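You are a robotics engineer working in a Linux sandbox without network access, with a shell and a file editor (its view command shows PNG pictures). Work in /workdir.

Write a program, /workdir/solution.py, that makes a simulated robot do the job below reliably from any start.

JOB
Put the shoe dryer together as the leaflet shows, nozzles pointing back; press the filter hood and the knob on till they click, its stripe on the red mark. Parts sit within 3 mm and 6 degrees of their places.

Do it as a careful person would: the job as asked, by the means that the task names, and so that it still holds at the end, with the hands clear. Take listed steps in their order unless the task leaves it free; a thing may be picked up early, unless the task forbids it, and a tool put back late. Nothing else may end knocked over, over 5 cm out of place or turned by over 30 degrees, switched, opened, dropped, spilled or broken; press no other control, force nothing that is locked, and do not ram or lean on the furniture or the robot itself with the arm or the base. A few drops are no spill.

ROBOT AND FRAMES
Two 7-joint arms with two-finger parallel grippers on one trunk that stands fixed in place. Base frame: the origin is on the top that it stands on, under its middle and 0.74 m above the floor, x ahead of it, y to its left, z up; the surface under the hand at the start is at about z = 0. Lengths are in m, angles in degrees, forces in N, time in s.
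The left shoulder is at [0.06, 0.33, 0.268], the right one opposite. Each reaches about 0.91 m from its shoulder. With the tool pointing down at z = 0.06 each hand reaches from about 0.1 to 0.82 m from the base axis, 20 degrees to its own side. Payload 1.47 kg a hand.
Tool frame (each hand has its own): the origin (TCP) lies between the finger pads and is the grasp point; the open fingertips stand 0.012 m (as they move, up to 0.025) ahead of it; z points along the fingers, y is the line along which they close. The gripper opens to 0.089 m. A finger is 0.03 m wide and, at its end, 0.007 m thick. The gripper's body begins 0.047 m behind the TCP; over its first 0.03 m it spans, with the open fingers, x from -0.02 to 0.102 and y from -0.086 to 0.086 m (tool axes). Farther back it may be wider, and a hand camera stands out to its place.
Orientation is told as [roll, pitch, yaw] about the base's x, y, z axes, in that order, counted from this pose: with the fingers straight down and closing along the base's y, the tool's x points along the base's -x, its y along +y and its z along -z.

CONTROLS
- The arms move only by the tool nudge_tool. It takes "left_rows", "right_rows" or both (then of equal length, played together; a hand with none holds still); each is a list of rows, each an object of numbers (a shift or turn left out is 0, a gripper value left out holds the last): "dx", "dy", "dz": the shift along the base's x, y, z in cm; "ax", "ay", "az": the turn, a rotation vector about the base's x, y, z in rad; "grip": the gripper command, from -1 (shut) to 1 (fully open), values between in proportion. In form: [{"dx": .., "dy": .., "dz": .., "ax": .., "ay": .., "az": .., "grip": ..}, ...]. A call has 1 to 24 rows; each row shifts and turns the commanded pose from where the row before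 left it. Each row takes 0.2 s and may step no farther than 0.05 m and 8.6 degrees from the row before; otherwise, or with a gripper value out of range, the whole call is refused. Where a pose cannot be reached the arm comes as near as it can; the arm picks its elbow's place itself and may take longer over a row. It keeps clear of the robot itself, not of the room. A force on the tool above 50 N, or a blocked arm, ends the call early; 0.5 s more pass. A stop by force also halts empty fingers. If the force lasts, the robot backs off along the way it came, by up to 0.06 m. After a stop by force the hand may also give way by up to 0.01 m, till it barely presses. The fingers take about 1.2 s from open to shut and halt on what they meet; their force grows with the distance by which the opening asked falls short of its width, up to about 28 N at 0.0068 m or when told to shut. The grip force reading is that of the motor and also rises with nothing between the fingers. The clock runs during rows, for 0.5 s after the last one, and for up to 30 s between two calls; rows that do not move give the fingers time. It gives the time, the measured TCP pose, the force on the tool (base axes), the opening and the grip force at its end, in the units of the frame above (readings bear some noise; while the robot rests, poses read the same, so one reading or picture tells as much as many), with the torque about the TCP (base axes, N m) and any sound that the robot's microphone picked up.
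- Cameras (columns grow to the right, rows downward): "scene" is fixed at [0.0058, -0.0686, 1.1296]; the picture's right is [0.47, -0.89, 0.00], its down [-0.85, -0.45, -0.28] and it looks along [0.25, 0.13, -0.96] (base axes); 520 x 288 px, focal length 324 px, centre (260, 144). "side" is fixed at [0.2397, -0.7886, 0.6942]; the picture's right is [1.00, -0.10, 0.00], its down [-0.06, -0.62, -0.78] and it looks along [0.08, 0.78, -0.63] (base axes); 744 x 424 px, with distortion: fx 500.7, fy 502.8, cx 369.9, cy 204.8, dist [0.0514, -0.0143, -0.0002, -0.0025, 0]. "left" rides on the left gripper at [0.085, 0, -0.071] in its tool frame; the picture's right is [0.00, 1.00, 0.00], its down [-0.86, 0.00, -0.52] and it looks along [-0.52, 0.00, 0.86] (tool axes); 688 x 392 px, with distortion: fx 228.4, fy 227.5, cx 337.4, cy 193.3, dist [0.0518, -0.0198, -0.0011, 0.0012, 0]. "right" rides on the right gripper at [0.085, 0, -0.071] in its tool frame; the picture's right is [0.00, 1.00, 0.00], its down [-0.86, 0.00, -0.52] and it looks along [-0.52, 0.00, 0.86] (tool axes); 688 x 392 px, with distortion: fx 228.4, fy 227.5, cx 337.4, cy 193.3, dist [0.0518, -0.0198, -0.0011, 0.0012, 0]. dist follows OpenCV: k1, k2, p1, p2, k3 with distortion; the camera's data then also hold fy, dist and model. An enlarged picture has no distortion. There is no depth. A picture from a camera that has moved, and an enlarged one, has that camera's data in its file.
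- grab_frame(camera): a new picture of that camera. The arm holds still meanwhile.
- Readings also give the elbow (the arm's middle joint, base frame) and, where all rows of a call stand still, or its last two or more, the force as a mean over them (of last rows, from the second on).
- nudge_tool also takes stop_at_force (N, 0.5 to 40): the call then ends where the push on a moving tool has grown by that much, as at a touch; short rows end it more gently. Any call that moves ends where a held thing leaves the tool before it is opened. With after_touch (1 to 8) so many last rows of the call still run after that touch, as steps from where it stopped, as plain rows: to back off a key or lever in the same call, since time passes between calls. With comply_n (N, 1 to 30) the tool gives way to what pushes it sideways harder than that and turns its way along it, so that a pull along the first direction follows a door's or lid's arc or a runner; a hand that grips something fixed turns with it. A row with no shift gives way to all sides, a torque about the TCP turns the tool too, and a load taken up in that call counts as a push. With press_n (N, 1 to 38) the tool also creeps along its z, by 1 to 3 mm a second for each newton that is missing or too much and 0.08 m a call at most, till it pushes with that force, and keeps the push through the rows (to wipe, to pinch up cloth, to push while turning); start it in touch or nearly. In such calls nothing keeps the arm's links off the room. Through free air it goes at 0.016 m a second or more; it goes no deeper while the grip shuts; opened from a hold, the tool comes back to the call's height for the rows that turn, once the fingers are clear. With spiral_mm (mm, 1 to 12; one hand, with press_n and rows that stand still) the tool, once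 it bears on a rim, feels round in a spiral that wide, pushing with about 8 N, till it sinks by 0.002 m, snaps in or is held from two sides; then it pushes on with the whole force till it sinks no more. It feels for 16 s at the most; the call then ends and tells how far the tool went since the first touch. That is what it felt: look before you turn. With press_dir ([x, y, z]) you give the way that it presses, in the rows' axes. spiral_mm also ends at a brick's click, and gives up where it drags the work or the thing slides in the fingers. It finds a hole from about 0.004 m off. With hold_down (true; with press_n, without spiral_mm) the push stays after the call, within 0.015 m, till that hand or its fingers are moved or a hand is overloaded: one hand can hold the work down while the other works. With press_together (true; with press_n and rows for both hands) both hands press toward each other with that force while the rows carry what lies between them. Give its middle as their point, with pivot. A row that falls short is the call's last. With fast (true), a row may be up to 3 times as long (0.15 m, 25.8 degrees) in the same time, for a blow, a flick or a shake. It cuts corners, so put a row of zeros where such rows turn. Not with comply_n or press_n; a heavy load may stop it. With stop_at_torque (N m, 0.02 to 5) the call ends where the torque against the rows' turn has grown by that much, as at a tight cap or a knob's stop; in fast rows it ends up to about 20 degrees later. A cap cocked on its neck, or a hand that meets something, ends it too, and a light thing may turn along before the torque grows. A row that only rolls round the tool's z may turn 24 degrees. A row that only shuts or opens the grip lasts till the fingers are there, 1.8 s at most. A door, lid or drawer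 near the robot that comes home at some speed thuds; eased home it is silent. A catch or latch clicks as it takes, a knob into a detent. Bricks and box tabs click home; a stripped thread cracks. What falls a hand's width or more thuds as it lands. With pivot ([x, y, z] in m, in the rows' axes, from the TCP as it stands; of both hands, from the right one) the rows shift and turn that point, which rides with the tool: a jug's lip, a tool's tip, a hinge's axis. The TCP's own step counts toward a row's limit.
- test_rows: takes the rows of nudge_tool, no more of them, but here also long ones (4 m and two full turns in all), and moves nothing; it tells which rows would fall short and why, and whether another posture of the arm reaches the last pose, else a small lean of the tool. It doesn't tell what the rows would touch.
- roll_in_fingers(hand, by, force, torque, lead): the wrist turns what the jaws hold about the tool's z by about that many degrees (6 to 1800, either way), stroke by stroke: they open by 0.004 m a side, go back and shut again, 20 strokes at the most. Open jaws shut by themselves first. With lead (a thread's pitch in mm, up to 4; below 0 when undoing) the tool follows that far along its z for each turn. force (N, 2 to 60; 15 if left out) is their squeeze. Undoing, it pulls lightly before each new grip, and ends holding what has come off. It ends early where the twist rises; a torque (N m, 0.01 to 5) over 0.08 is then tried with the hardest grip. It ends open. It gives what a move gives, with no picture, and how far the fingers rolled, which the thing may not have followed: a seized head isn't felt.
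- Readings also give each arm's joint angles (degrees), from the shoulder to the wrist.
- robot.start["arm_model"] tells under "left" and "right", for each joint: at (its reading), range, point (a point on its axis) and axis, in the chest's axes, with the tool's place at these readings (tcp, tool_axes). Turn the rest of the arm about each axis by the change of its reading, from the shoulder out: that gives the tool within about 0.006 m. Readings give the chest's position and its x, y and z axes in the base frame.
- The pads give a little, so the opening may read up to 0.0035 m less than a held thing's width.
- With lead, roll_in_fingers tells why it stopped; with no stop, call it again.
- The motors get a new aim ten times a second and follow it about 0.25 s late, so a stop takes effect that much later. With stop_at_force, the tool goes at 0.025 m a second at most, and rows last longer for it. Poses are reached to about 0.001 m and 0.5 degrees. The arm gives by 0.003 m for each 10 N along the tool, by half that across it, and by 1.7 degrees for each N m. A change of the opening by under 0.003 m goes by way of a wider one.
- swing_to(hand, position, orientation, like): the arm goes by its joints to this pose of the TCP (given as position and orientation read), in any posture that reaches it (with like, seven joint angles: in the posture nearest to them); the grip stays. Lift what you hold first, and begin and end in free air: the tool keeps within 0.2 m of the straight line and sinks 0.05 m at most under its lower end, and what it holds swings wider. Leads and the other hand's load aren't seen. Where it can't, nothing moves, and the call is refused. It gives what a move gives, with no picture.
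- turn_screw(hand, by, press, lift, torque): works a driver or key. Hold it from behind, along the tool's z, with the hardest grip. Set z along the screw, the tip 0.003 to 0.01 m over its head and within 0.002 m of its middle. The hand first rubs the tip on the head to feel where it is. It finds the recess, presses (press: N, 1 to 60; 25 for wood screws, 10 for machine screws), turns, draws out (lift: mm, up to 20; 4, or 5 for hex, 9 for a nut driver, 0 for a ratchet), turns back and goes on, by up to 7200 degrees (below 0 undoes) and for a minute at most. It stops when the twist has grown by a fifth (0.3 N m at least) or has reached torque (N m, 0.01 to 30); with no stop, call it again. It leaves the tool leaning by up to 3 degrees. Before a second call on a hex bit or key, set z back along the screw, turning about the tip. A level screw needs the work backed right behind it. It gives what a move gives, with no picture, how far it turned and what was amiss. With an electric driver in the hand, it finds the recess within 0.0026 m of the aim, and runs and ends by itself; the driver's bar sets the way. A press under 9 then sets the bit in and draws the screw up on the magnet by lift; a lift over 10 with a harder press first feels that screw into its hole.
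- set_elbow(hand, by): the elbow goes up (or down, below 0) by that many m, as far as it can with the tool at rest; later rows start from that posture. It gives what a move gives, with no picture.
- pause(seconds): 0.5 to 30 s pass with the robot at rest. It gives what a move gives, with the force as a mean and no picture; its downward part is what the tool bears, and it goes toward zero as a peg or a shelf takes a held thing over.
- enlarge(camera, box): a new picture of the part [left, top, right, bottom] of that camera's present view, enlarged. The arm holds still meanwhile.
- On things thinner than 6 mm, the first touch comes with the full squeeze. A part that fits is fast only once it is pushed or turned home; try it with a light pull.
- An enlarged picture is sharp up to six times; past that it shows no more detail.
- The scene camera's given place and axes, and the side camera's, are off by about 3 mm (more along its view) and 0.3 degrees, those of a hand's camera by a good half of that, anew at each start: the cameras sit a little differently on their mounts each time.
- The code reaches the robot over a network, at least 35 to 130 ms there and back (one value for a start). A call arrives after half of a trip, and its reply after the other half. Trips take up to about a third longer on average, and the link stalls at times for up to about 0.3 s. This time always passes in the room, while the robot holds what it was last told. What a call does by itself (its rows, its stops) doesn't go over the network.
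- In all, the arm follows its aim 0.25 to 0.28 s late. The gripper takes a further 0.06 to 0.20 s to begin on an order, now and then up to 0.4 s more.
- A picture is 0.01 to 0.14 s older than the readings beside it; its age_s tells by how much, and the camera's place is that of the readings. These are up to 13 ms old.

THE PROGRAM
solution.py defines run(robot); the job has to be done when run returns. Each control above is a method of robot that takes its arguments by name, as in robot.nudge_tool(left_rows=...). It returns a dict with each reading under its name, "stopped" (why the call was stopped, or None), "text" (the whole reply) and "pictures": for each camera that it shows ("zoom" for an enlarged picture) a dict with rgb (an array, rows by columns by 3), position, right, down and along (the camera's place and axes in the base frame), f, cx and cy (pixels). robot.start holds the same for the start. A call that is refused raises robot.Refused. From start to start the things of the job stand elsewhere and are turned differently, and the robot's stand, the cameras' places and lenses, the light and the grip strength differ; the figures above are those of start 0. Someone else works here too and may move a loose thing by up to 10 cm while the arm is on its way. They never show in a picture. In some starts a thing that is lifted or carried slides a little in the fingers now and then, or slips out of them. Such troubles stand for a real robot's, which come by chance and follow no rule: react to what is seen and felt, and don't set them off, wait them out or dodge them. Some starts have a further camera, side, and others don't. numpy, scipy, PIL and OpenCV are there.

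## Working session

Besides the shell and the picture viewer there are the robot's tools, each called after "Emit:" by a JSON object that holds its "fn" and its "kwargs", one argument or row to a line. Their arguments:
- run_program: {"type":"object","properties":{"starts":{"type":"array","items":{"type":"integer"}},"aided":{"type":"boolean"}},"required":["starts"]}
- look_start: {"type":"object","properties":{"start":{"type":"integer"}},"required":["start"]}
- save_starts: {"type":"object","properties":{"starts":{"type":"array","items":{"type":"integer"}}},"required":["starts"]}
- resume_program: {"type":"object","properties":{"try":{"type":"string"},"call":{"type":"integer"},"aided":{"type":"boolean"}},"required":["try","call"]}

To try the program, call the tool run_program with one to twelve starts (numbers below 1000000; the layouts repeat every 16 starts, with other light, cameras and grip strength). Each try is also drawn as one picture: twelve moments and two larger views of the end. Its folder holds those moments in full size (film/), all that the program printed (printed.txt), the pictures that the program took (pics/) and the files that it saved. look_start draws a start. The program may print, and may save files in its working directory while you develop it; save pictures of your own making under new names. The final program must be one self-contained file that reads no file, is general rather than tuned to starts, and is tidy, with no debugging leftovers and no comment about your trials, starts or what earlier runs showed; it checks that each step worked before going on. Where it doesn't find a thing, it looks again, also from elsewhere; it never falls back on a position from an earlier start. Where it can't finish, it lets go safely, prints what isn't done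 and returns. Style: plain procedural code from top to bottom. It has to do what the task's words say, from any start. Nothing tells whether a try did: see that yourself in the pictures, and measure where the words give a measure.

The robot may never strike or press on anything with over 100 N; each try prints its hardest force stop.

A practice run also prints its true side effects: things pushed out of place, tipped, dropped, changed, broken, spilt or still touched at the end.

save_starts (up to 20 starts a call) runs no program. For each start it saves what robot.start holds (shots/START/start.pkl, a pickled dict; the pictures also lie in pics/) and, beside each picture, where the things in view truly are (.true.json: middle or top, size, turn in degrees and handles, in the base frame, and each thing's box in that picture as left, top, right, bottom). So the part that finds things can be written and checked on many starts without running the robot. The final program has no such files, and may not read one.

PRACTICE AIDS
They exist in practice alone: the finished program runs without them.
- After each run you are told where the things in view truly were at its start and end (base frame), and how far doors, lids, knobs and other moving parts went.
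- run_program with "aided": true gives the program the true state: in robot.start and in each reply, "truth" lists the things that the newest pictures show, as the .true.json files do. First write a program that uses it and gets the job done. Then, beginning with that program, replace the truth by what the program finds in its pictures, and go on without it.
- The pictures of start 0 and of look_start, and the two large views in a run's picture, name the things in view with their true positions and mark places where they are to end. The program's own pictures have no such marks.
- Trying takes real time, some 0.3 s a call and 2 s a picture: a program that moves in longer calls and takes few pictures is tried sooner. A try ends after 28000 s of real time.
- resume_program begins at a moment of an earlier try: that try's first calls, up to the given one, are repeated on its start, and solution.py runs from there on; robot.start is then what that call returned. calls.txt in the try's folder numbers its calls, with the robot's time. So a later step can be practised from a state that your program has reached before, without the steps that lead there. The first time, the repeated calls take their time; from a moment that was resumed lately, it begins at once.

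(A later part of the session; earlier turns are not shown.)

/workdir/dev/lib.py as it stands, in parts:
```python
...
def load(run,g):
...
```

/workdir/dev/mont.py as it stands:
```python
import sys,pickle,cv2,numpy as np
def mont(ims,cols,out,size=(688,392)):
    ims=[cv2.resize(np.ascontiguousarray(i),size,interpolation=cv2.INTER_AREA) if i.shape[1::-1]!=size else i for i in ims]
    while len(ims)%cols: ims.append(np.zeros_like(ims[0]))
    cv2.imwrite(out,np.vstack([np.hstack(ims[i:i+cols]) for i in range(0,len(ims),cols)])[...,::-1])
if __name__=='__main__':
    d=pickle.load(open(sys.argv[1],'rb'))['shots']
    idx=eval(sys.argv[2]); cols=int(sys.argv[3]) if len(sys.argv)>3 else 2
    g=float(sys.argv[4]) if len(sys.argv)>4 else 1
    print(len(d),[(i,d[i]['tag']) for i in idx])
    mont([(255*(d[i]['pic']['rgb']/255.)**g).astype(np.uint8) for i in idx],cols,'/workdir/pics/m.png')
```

Emit:
{"fn": "run_program", "kwargs": {
  "starts": [66,67,69,71,72,77,78,79]
}}

```text
start 66: the program ran to its end; ended at 948 s after 567 calls; force stops 0; side effects: none; picture: runs/031_start66/film.png
truly, at the start (base frame, m): shoe dryer base middle [0.35, -0.005, 0.038], turned -90.0 degrees; short air tube middle [0.188, 0.327, 0.045], turned -155.0 degrees; shoe nozzle middle [0.413, 0.348, 0.043], turned -51.0 degrees; long air tube middle [0.52, 0.312, 0.07], turned 88.0 degrees; shoe nozzle middle [0.323, 0.236, 0.043], turned -84.0 degrees; long air tube middle [0.406, -0.302, 0.07], turned -160.0 degrees; shoe nozzle middle [0.166, -0.235, 0.043], turned 141.0 degrees; short air tube middle [0.498, -0.402, 0.045], turned -34.0 degrees; shoe nozzle middle [0.315, -0.398, 0.043], turned 131.0 degrees; air filter middle [0.133, 0.226, 0.01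], turned -122.0 degrees; scent cartridge middle [0.469, -0.014, 0.02], turned -96.0 degrees; filter hood middle [0.112, 0.008, 0.013], turned 117.0 degrees; timer knob middle [0.216, -0.067, 0.009], turned 34.0 degrees; leaflet middle [0.615, -0.001, 0.133], turned -85.0 degrees
truly, at the end (base frame, m): shoe dryer base middle [0.35, -0.005, 0.038], turned -90.0 degrees; short air tube middle [0.39, 0.112, 0.101], turned -90.0 degrees; shoe nozzle middle [0.41, -0.044, 0.224], turned -89.0 degrees; long air tube middle [0.39, 0.034, 0.126], turned -90.0 degrees; shoe nozzle middle [0.411, 0.112, 0.174], turned -90.0 degrees; long air tube middle [0.389, -0.044, 0.126], turned 90.0 degrees; shoe nozzle middle [0.41, -0.122, 0.174], turned -90.0 degrees; short air tube middle [0.39, -0.122, 0.101], turned -90.0 degrees; shoe nozzle middle [0.41, 0.034, 0.224], turned -90.0 degrees; air filter middle [0.309, 0.083, 0.066], turned -90.0 degrees; scent cartridge middle [0.308, -0.017, 0.076], turned 74.0 degrees; filter hood middle [0.308, 0.083, 0.069], turned 90.0 degrees; timer knob middle [0.308, -0.1, 0.065], turned -90.0 degrees; new brush middle [0.41, -0.515, 0.063], turned 0.0 degrees; end cap middle [0.285, -0.66, 0.095], turned 90.0 degrees; shaft spacer middle [0.285, -0.68, 0.095], turned 90.0 degrees
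Trouble: the nozzle is not where it was seen

start 67: the program ran to its end; ended at 827 s after 499 calls; force stops 0; side effects: none; picture: runs/031_start67/film.png
truly, at the start (base frame, m): shoe dryer base middle [0.375, 0.022, 0.038], turned -98.0 degrees; short air tube middle [0.325, 0.324, 0.045], turned 175.0 degrees; shoe nozzle middle [0.418, 0.43, 0.043], turned 43.0 degrees; long air tube middle [0.444, 0.255, 0.07], turned 1.0 degrees; shoe nozzle middle [0.33, 0.232, 0.043], turned -80.0 degrees; long air tube middle [0.527, -0.208, 0.07], turned -57.0 degrees; shoe nozzle middle [0.352, -0.272, 0.043], turned -155.0 degrees; short air tube middle [0.244, -0.243, 0.045], turned 141.0 degrees; shoe nozzle middle [0.488, -0.304, 0.043], turned 55.0 degrees; air filter middle [0.209, 0.073, 0.01], turned 121.0 degrees; scent cartridge middle [0.383, -0.404, 0.02], turned -138.0 degrees; filter hood middle [0.193, 0.398, 0.013], turned -134.0 degrees; timer knob middle [0.227, -0.371, 0.009], turned 85.0 degrees; new brush middle [0.41, -0.515, 0.063], turned 0.0 degrees; leaflet middle [0.628, 0.077, 0.133], turned -93.0 degrees; wheel cradle middle [0.41, -0.515, 0.013], turned -90.0 degrees
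truly, at the end (base frame, m): shoe dryer base middle [0.375, 0.022, 0.038], turned -98.0 degrees; short air tube middle [0.43, 0.132, 0.101], turned -98.0 degrees; shoe nozzle middle [0.429, -0.025, 0.224], turned -97.0 degrees; long air tube middle [0.409, -0.022, 0.126], turned -97.0 degrees; shoe nozzle middle [0.451, 0.13, 0.174], turned -98.0 degrees; long air tube middle [0.42, 0.055, 0.126], turned -98.0 degrees; shoe nozzle middle [0.44, 0.052, 0.224], turned -98.0 degrees; short air tube middle [0.399, -0.1, 0.101], turned -97.0 degrees; shoe nozzle middle [0.42, -0.102, 0.174], turned -97.0 degrees; air filter middle [0.345, 0.115, 0.066], turned 82.0 degrees; scent cartridge middle [0.332, 0.016, 0.076], turned -145.0 degrees; filter hood middle [0.345, 0.115, 0.069], turned -98.0 degrees; timer knob middle [0.32, -0.067, 0.065], turned -97.0 degrees; new brush middle [0.41, -0.515, 0.063], turned 0.0 degrees; end cap middle [0.285, -0.66, 0.095], turned 90.0 degrees; shaft spacer middle [0.285, -0.68, 0.095], turned 90.0 degrees

start 69: the program ran to its end; ended at 1130 s after 628 calls; force stops 0; side effects: none; picture: runs/031_start69/film.png
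truly, at the start (base frame, m): shoe dryer base middle [0.338, -0.077, 0.038], turned -91.0 degrees; short air tube middle [0.386, 0.349, 0.045], turned -50.0 degrees; shoe nozzle middle [0.355, 0.214, 0.043], turned 112.0 degrees; long air tube middle [0.483, 0.037, 0.07], turned -74.0 degrees; shoe nozzle middle [0.397, 0.123, 0.043], turned -98.0 degrees; long air tube middle [0.065, -0.445, 0.07], turned 156.0 degrees; shoe nozzle middle [0.274, -0.319, 0.043], turned -30.0 degrees; short air tube middle [0.542, -0.472, 0.045], turned 29.0 degrees; shoe nozzle middle [0.242, -0.445, 0.043], turned 68.0 degrees; air filter middle [0.513, 0.217, 0.01], turned -97.0 degrees; scent cartridge middle [0.185, -0.145, 0.02], turned -175.0 degrees; filter hood middle [0.237, 0.31, 0.013], turned 98.0 degrees; timer knob middle [0.192, -0.27, 0.009], turned 4.0 degrees; leaflet middle [0.639, -0.07, 0.133], turned -91.0 degrees; new brush middle [0.41, -0.615, 0.063], turned 0.0 degrees
truly, at the end (base frame, m): shoe dryer base middle [0.338, -0.077, 0.038], turned -91.0 degrees; short air tube middle [0.38, 0.039, 0.101], turned 89.0 degrees; shoe nozzle middle [0.399, -0.04, 0.224], turned -92.0 degrees; long air tube middle [0.377, -0.117, 0.126], turned 89.0 degrees; shoe nozzle middle [0.397, -0.117, 0.224], turned -92.0 degrees; long air tube middle [0.379, -0.039, 0.126], turned -92.0 degrees; shoe nozzle middle [0.396, -0.196, 0.174], turned -92.0 degrees; short air tube middle [0.375, -0.195, 0.101], turned 88.0 degrees; shoe nozzle middle [0.401, 0.039, 0.174], turned -91.0 degrees; air filter middle [0.298, 0.011, 0.066], turned -91.0 degrees; scent cartridge middle [0.295, -0.088, 0.076], turned -119.0 degrees; filter hood middle [0.298, 0.012, 0.069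], turned 89.0 degrees; timer knob middle [0.294, -0.171, 0.065], turned -91.0 degrees; lint filter middle [0.266, 0.585, 0.096], turned -90.0 degrees; wall brush middle [0.336, 0.585, 0.096], turned -90.0 degrees; wall brush middle [0.186, 0.585, 0.096], turned -90.0 degrees
Trouble: the filter is not where it was seen
Trouble: the way to the knob is blocked

start 71: the program ran to its end; ended at 773 s after 481 calls; force stops 0; side effects: none; picture: runs/031_start71/film.png
truly, at the start (base frame, m): shoe dryer base middle [0.34, 0.033, 0.038], turned 173.0 degrees; short air tube middle [0.193, 0.278, 0.045], turned -8.0 degrees; shoe nozzle middle [0.109, 0.209, 0.043], turned 95.0 degrees; long air tube middle [0.386, 0.436, 0.07], turned 157.0 degrees; shoe nozzle middle [0.43, 0.32, 0.043], turned 153.0 degrees; long air tube middle [0.598, -0.209, 0.07], turned 134.0 degrees; shoe nozzle middle [0.43, -0.199, 0.043], turned 177.0 degrees; short air tube middle [0.354, -0.149, 0.045], turned -109.0 degrees; shoe nozzle middle [0.311, -0.308, 0.043], turned -174.0 degrees; air filter middle [0.429, 0.214, 0.01], turned 158.0 degrees; scent cartridge middle [0.275, -0.149, 0.02], turned 36.0 degrees; filter hood middle [0.3, 0.38, 0.013], turned 84.0 degrees; timer knob middle [0.162, -0.178, 0.009], turned -26.0 degrees; leaflet middle [0.629, 0.077, 0.133], turned -92.0 degrees
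truly, at the end (base frame, m): shoe dryer base middle [0.34, 0.032, 0.038], turned 173.0 degrees; short air tube middle [0.218, 0.007, 0.101], turned 173.0 degrees; shoe nozzle middle [0.215, -0.013, 0.174], turned 172.0 degrees; long air tube middle [0.373, -0.012, 0.126], turned 173.0 degrees; shoe nozzle middle [0.371, -0.033, 0.224], turned 173.0 degrees; long air tube middle [0.296, -0.003, 0.126], turned 172.0 degrees; shoe nozzle middle [0.448, -0.042, 0.174], turned 173.0 degrees; short air tube middle [0.451, -0.022, 0.101], turned -7.0 degrees; shoe nozzle middle [0.293, -0.023, 0.224], turned 172.0 degrees; air filter middle [0.433, 0.063, 0.066], turned 173.0 degrees; scent cartridge middle [0.333, 0.076, 0.076], turned 39.0 degrees; filter hood middle [0.432, 0.063, 0.069], turned 173.0 degrees; timer knob middle [0.251, 0.086, 0.065], turned 173.0 degrees; end cap middle [0.285, -0.61, 0.095], turned 90.0 degrees; shaft spacer middle [0.285, -0.63, 0.095], turned 90.0 degrees; new brush middle [0.41, -0.465, 0.063], turned 0.0 degrees

start 72: the program ran to its end; ended at 1079 s after 594 calls; force stops 0; side effects: none; picture: runs/031_start72/film.png
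truly, at the start (base frame, m): shoe dryer base middle [0.358, 0.001, 0.038], turned -92.0 degrees; short air tube middle [0.488, 0.066, 0.045], turned 59.0 degrees; shoe nozzle middle [0.437, 0.361, 0.043], turned 82.0 degrees; long air tube middle [0.498, 0.246, 0.07], turned 128.0 degrees; shoe nozzle middle [0.294, 0.318, 0.043], turned 119.0 degrees; long air tube middle [0.083, -0.038, 0.07], turned -176.0 degrees; shoe nozzle middle [0.172, -0.003, 0.043], turned -101.0 degrees; short air tube middle [0.226, -0.24, 0.045], turned 89.0 degrees; shoe nozzle middle [0.32, -0.268, 0.043], turned 22.0 degrees; air filter middle [0.167, 0.184, 0.01], turned -3.0 degrees; scent cartridge middle [0.224, -0.065, 0.02], turned 8.0 degrees; filter hood middle [0.209, 0.427, 0.013], turned -131.0 degrees; timer knob middle [0.499, -0.151, 0.009], turned -25.0 degrees; leaflet middle [0.642, 0.009, 0.133], turned -91.0 degrees; new brush middle [0.41, -0.515, 0.063], turned 0.0 degrees; wheel cradle middle [0.41, -0.515, 0.013], turned -90.0 degrees
truly, at the end (base frame, m): shoe dryer base middle [0.358, 0.001, 0.038], turned -92.0 degrees; short air tube middle [0.401, 0.117, 0.101], turned -92.0 degrees; shoe nozzle middle [0.419, 0.038, 0.224], turned -92.0 degrees; long air tube middle [0.397, -0.039, 0.126], turned 89.0 degrees; shoe nozzle middle [0.415, -0.118, 0.174], turned -92.0 degrees; long air tube middle [0.398, 0.039, 0.126], turned -92.0 degrees; shoe nozzle middle [0.422, 0.116, 0.174], turned -92.0 degrees; short air tube middle [0.394, -0.117, 0.101], turned -92.0 degrees; shoe nozzle middle [0.417, -0.04, 0.224], turned -91.0 degrees; air filter middle [0.319, 0.09, 0.066], turned -92.0 degrees; scent cartridge middle [0.316, -0.01, 0.076], turned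 135.0 degrees; filter hood middle [0.318, 0.09, 0.069], turned 88.0 degrees; timer knob middle [0.313, -0.093, 0.065], turned -91.0 degrees; new brush middle [0.41, -0.515, 0.063], turned 0.0 degrees; end cap middle [0.285, -0.66, 0.095], turned 90.0 degrees; shaft spacer middle [0.285, -0.68, 0.095], turned 90.0 degrees
Trouble: the filter hood is not where it was seen

start 77: the program ran to its end; ended at 1048 s after 608 calls; force stops 0; side effects: none; picture: runs/031_start77/film.png
truly, at the start (base frame, m): shoe dryer base middle [0.279, -0.035, 0.038], turned -177.0 degrees; short air tube middle [0.534, 0.313, 0.045], turned -10.0 degrees; shoe nozzle middle [0.385, 0.259, 0.043], turned 179.0 degrees; long air tube middle [0.263, 0.417, 0.07], turned 58.0 degrees; shoe nozzle middle [0.136, 0.126, 0.043], turned 136.0 degrees; long air tube middle [0.176, -0.286, 0.07], turned -36.0 degrees; shoe nozzle middle [0.355, -0.224, 0.043], turned 94.0 degrees; short air tube middle [0.466, -0.279, 0.045], turned 127.0 degrees; shoe nozzle middle [0.283, -0.345, 0.043], turned 30.0 degrees; air filter middle [0.271, 0.203, 0.01], turned -102.0 degrees; scent cartridge middle [0.354, -0.387, 0.02], turned 88.0 degrees; filter hood middle [0.379, 0.417, 0.013], turned -5.0 degrees; timer knob middle [0.125, -0.205, 0.009], turned -100.0 degrees; leaflet middle [0.625, -0.115, 0.133], turned -86.0 degrees; new brush middle [0.41, -0.515, 0.063], turned 0.0 degrees; wheel cradle middle [0.41, -0.515, 0.013], turned -90.0 degrees
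truly, at the end (base frame, m): shoe dryer base middle [0.279, -0.035, 0.038], turned -177.0 degrees; short air tube middle [0.398, -0.069, 0.101], turned 3.0 degrees; shoe nozzle middle [0.243, -0.097, 0.224], turned -177.0 degrees; long air tube middle [0.32, -0.072, 0.126], turned -177.0 degrees; shoe nozzle middle [0.399, -0.09, 0.174], turned -178.0 degrees; long air tube middle [0.242, -0.077, 0.126], turned 3.0 degrees; shoe nozzle middle [0.322, -0.093, 0.224], turned -177.0 degrees; short air tube middle [0.164, -0.081, 0.101], turned -177.0 degrees; shoe nozzle middle [0.166, -0.101, 0.174], turned -176.0 degrees; air filter middle [0.365, 0.011, 0.066], turned -177.0 degrees; scent cartridge middle [0.265, 0.006, 0.076], turned -90.0 degrees; filter hood middle [0.365, 0.012, 0.069], turned -177.0 degrees; timer knob middle [0.182, 0.002, 0.065], turned -176.0 degrees; new brush middle [0.41, -0.515, 0.063], turned 0.0 degrees; end cap middle [0.285, -0.66, 0.095], turned 90.0 degrees; shaft spacer middle [0.285, -0.68, 0.095], turned 90.0 degrees
Trouble: the knob slipped from the fingers

start 78: the program ran to its end; ended at 928 s after 534 calls; force stops 0; side effects: none; picture: runs/031_start78/film.png
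truly, at the start (base frame, m): shoe dryer base middle [0.35, -0.105, 0.038], turned -90.0 degrees; short air tube middle [0.491, 0.089, 0.045], turned 128.0 degrees; shoe nozzle middle [0.342, 0.33, 0.043], turned 3.0 degrees; long air tube middle [0.472, 0.268, 0.07], turned -158.0 degrees; shoe nozzle middle [0.4, 0.176, 0.043], turned 102.0 degrees; long air tube middle [0.218, -0.164, 0.07], turned 32.0 degrees; shoe nozzle middle [0.416, -0.351, 0.043], turned -48.0 degrees; short air tube middle [0.254, -0.436, 0.045], turned 158.0 degrees; shoe nozzle middle [0.578, -0.491, 0.043], turned -157.0 degrees; air filter middle [0.18, 0.023, 0.01], turned 166.0 degrees; scent cartridge middle [0.504, -0.436, 0.02], turned 49.0 degrees; filter hood middle [0.108, 0.185, 0.013], turned 153.0 degrees; timer knob middle [0.143, -0.241, 0.009], turned -14.0 degrees; leaflet middle [0.642, -0.078, 0.133], turned -91.0 degrees; new brush middle [0.41, -0.615, 0.063], turned 0.0 degrees; wheel cradle middle [0.41, -0.615, 0.013], turned -90.0 degrees
truly, at the end (base frame, m): shoe dryer base middle [0.35, -0.105, 0.038], turned -90.0 degrees; short air tube middle [0.39, 0.012, 0.101], turned 90.0 degrees; shoe nozzle middle [0.41, -0.066, 0.224], turned -91.0 degrees; long air tube middle [0.39, -0.066, 0.126], turned 90.0 degrees; shoe nozzle middle [0.411, 0.012, 0.174], turned -90.0 degrees; long air tube middle [0.39, -0.144, 0.126], turned 90.0 degrees; shoe nozzle middle [0.41, -0.222, 0.174], turned -89.0 degrees; short air tube middle [0.39, -0.222, 0.101], turned 91.0 degrees; shoe nozzle middle [0.411, -0.143, 0.224], turned -89.0 degrees; air filter middle [0.308, -0.017, 0.066], turned -90.0 degrees; scent cartridge middle [0.308, -0.117, 0.076], turned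 137.0 degrees; filter hood middle [0.308, -0.017, 0.069], turned 90.0 degrees; timer knob middle [0.308, -0.2, 0.065], turned -91.0 degrees; lint filter middle [0.266, 0.585, 0.096], turned -90.0 degrees; wall brush middle [0.336, 0.585, 0.096], turned -90.0 degrees; wall brush middle [0.186, 0.585, 0.096], turned -90.0 degrees

start 79: the program ran to its end; ended at 1000 s after 594 calls; force stops 0; side effects: none; picture: runs/031_start79/film.png
truly, at the start (base frame, m): shoe dryer base middle [0.35, 0.095, 0.038], turned -90.0 degrees; short air tube middle [0.415, 0.374, 0.045], turned 166.0 degrees; shoe nozzle middle [0.482, 0.234, 0.043], turned -15.0 degrees; long air tube middle [0.486, 0.055, 0.07], turned 74.0 degrees; shoe nozzle middle [0.152, 0.17, 0.043], turned 77.0 degrees; long air tube middle [0.542, -0.166, 0.07], turned 30.0 degrees; shoe nozzle middle [0.152, 0.018, 0.043], turned -66.0 degrees; short air tube middle [0.456, -0.164, 0.045], turned -53.0 degrees; shoe nozzle middle [0.312, -0.181, 0.043], turned 4.0 degrees; air filter middle [0.244, 0.357, 0.01], turned 41.0 degrees; scent cartridge middle [0.405, -0.227, 0.02], turned -137.0 degrees; filter hood middle [0.207, 0.571, 0.013], turned 156.0 degrees; timer knob middle [0.374, -0.287, 0.009], turned 11.0 degrees; leaflet middle [0.638, 0.118, 0.133], turned -88.0 degrees
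truly, at the end (base frame, m): shoe dryer base middle [0.35, 0.095, 0.038], turned -90.0 degrees; short air tube middle [0.39, 0.212, 0.101], turned -90.0 degrees; shoe nozzle middle [0.41, 0.134, 0.224], turned -90.0 degrees; long air tube middle [0.39, 0.134, 0.126], turned 90.0 degrees; shoe nozzle middle [0.41, -0.022, 0.174], turned -90.0 degrees; long air tube middle [0.389, 0.056, 0.126], turned 90.0 degrees; shoe nozzle middle [0.411, 0.212, 0.174], turned -90.0 degrees; short air tube middle [0.39, -0.022, 0.101], turned -90.0 degrees; shoe nozzle middle [0.41, 0.056, 0.224], turned -90.0 degrees; air filter middle [0.308, 0.182, 0.066], turned -90.0 degrees; scent cartridge middle [0.308, 0.083, 0.076], turned -66.0 degrees; filter hood middle [0.308, 0.183, 0.069], turned -90.0 degrees; timer knob middle [0.308, 0.0, 0.065], turned -90.0 degrees; end cap middle [0.285, -0.56, 0.095], turned 90.0 degrees; shaft spacer middle [0.285, -0.58, 0.095], turned 90.0 degrees; worn brush middle [0.285, -0.606, 0.095], turned -90.0 degrees
Trouble: the long tube slipped from the fingers
```

```bash
cd /workdir; cp solution.py final_031.py; head -3 runs/031_start69/calls.txt | cut -c1-300; grep -n -i "stop\|touch\|thud" runs/031_start69/calls.txt | grep -v "stop_at_force" | head; ls runs/031_start69/pics | grep png | tr '\n' ' ' | cut -c1-1500
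```

```text
1 1.8 s nudge_tool
2 3.9 s nudge_tool
3 7.0 s swing_to
000_left.png 000_right.png 000_scene.png 000_side.png 012_zoom.png 016_zoom.png 020_zoom.png 025_zoom.png 033_zoom.png 036_zoom.png 040_zoom.png 045_zoom.png 053_zoom.png 056_zoom.png 064_zoom.png 067_zoom.png 074_zoom.png 077_zoom.png 081_zoom.png 087_zoom.png 096_zoom.png 099_zoom.png 103_zoom.png 107_zoom.png 120_zoom.png 128_zoom.png 131_zoom.png 135_zoom.png 138_zoom.png 145_zoom.png 148_zoom.png 152_zoom.png 155_zoom.png 162_zoom.png 165_zoom.png 172_zoom.png 175_zoom.png 182_zoom.png 183_zoom.png 189_zoom.png 190_zoom.png 197_zoom.png 198_zoom.png 207_zoom.png 213_zoom.png 221_zoom.png 222_zoom.png 223_zoom.png 229_zoom.png 232_zoom.png 233_zoom.png 242_zoom.png 247_zoom.png 252_zoom.png 254_zoom.png 255_zoom.png 260_zoom.png 263_zoom.png 264_zoom.png 275_zoom.png 280_zoom.png 287_zoom.png 288_zoom.png 289_zoom.png 294_zoom.png 297_zoom.png 298_zoom.png 307_zoom.png 320_zoom.png 323_zoom.png 326_zoom.png 330_zoom.png 337_zoom.png 340_zoom.png 343_zoom.png 346_zoom.png 352_zoom.png 356_zoom.png 362_zoom.png 365_zoom.png 375_zoom.png 380_zoom.png 393_zoom.png 394_zoom.png 395_zoom.png 400_zoom.png 403_zoom.png 404_zoom.png 413_zoom.png 418_zoom.png 424_zoom.png 425_zoom.png 426_zoom.png 431_zoom.png 435_zoom.png 436_zoom.png 446_zoom.png 451_zoom.png 458_zoom.png 459_zoom.png 460_zoom.png 465_zoom.png 468_zoom.png 469_zoom.png 476_zoom.png 481_zoom.png 488_zoom.png 489_zoom.png 490_zoom.png 495_zoom.png 498_zoom.png 499_zoom.png 508_zoom.png 514_zoom.png 520_zoom.png 521
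```

View /workdir/runs/031_start69/film.png

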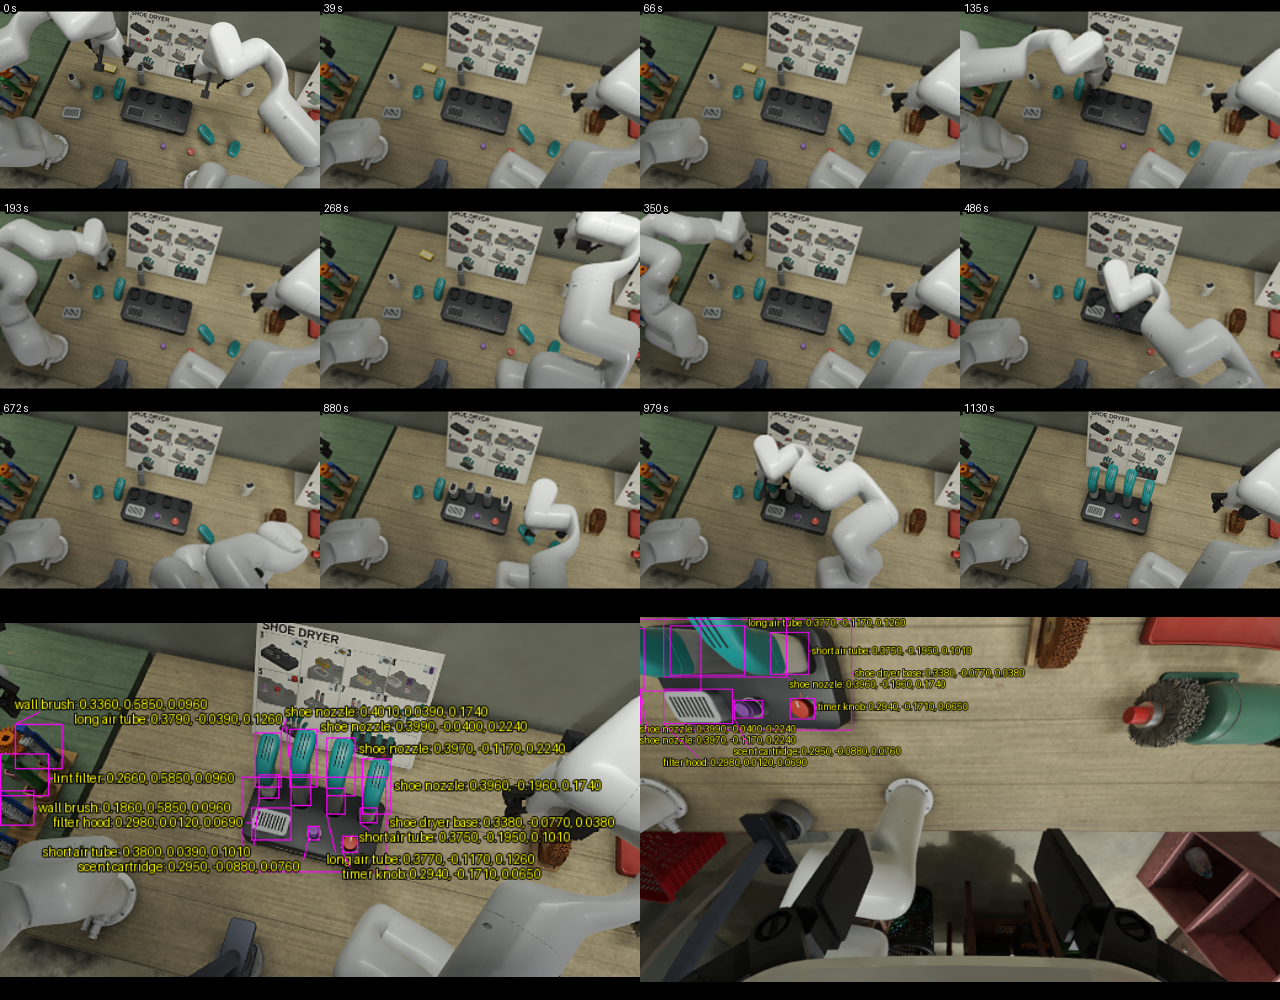

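```bash
cd /workdir; sed -n '300,316p;368,382p' runs/031_start69/calls.txt | tr '\n' ';'; cd dev; python - <<'P'
import cv2,json
from mont import mont
ims=[cv2.imread(f'/workdir/runs/031_start69/pics/{n}_zoom.png')[...,::-1] for n in ('307','375')]
for n in ('307','375'):
    j=json.load(open(f'/workdir/runs/031_start69/pics/{n}_zoom.json')); print(); print({k:j[k] for k in ('position','right','along')})
mont(ims,2,'/workdir/pics/m.png',(516,294))
P
```

```text
300 547.8 s enlarge;301 552.0 s swing_to;302 553.2 s pause;303 553.4 s enlarge;304 556.4 s swing_to;305 557.6 s pause;306 557.8 s enlarge;307 561.9 s swing_to;308 563.2 s pause;309 564.7 s nudge_tool;310 566.3 s swing_to;311 567.5 s pause;312 567.8 s enlarge;313 570.0 s swing_to;314 571.2 s pause;315 571.3 s enlarge;316 573.4 s swing_to;368 676.8 s nudge_tool;369 678.4 s nudge_tool;370 680.2 s nudge_tool;371 680.3 s enlarge;372 681.8 s nudge_tool;373 684.8 s nudge_tool;374 688.0 s swing_to;375 689.3 s pause;376 696.1 s nudge_tool;377 696.2 s enlarge;378 697.3 s enlarge;379 697.5 s enlarge;380 699.7 s nudge_tool;381 701.3 s nudge_tool;382 703.5 s nudge_tool;
{'position': [0.1505, -0.245, 0.1594], 'right': [0.4679, 0.8837, -0.0016], 'along': [0.1687, -0.0912, -0.9814]}

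{'position': [0.1899, -0.2996, 0.167], 'right': [-0.9995, 0.0317, 0.001], 'along': [-0.0005, 0.0189, -0.9998]}
```

View /workdir/pics/m.png

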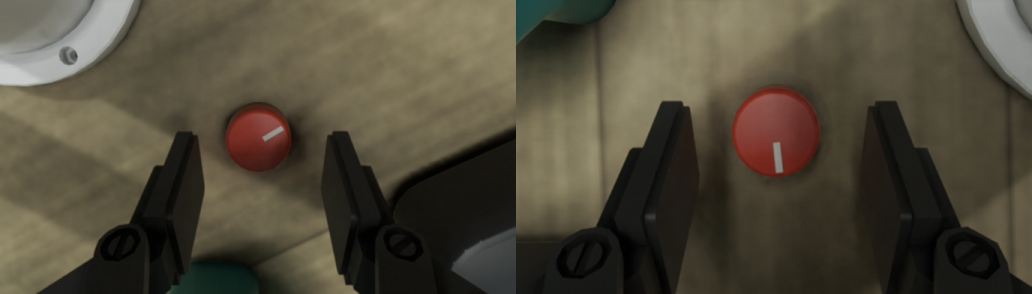

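```bash
cd /workdir; awk '$1>=278 && $1<=299' runs/031_start69/calls.txt | tr '\n' ';'; echo; awk '$1>=340 && $1<=352' runs/031_start69/calls.txt | tr '\n' ';'; echo; grep -l "knob is blocked\|is blocked" runs/*/printed.txt; grep -h -B4 "blocked \[" runs/0{14,15,17,19,20,22,23}*/log.txt | cut -c1-260 | tail -30
```

```text
278 512.9 s nudge_tool;279 514.2 s swing_to;280 515.4 s pause;281 515.5 s enlarge;282 518.6 s swing_to;283 519.8 s pause;284 520.0 s enlarge;285 524.2 s swing_to;286 525.4 s pause;287 525.5 s enlarge;288 528.5 s swing_to;289 529.8 s pause;290 533.0 s nudge_tool;291 533.1 s enlarge;292 537.3 s swing_to;293 538.5 s pause;294 540.7 s nudge_tool;295 542.0 s swing_to;296 543.2 s pause;297 543.4 s enlarge;298 546.4 s swing_to;299 547.7 s pause;
340 620.5 s nudge_tool;341 622.8 s nudge_tool;342 625.1 s nudge_tool;343 629.2 s swing_to;344 630.5 s pause;345 634.1 s swing_to;346 635.3 s pause;347 635.4 s enlarge;348 635.8 s enlarge;349 635.9 s enlarge;350 638.1 s nudge_tool;351 639.7 s nudge_tool;352 642.0 s nudge_tool;
runs/017_start13/printed.txt
runs/029_start29/printed.txt
runs/031_start69/printed.txt
[460 747s]   travel right h 318 stops 1 hit -0 [ -16.  -61.   31.  136. -156.  -85.   18.]
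[465 758s] look 0.22 [-0.1  0.2] 0.78 122 roomy False E(0 0 0|-101 tilt90)
[468 763s]    nudge_tool right hand out of reach, approached as far as the arm can: row 2 (row 2: the arm would meet the robot's body; short by 0.008 m and 0.0 degrees)
[469 764s]    nudge_tool right hand out of reach, approached as far as the arm can: row 1 (row 1: the arm would meet the robot's body; short by 0.015 m and 0.0 degrees)
[469 764s] blocked [-3.4  1.8 14.3] [0.1 0.1 0.2]
```

```bash
cd /workdir; awk '$1>=262 && $1<=278' runs/031_start69/calls.txt | tr '\n' ';'; echo; tail -3 runs/031_start69/calls.txt; python - <<'P'
import json
for n in ('298','307','320'):
    j=json.load(open(f'/workdir/runs/031_start69/pics/{n}_zoom.json')); print(n,{k:v for k,v in j.items() if k in('t','age_s','position')}, list(j))
P
```

```text
262 481.6 s test_rows;263 481.8 s test_rows;264 483.7 s nudge_tool;265 485.6 s nudge_tool;266 488.1 s swing_to;267 489.3 s pause;268 497.3 s nudge_tool;269 497.4 s enlarge;270 499.3 s nudge_tool;271 500.2 s nudge_tool;272 501.0 s nudge_tool;273 501.9 s nudge_tool;274 504.9 s nudge_tool;275 506.4 s nudge_tool;276 509.6 s swing_to;277 510.8 s pause;278 512.9 s nudge_tool;
623 1125.5 s nudge_tool
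624 1128.3 s swing_to
625 1129.6 s pause
298 {'position': [0.2562, -0.0131, 0.2153], 'age_s': 0.02} ['position', 'right', 'down', 'along', 'f', 'cx', 'cy', 'age_s']
307 {'position': [0.1505, -0.245, 0.1594], 'age_s': 0.047} ['position', 'right', 'down', 'along', 'f', 'cx', 'cy', 'age_s']
320 {'position': [0.33, 0.4407, 0.5483], 'age_s': 0.028} ['position', 'right', 'down', 'along', 'f', 'cx', 'cy', 'age_s']
```

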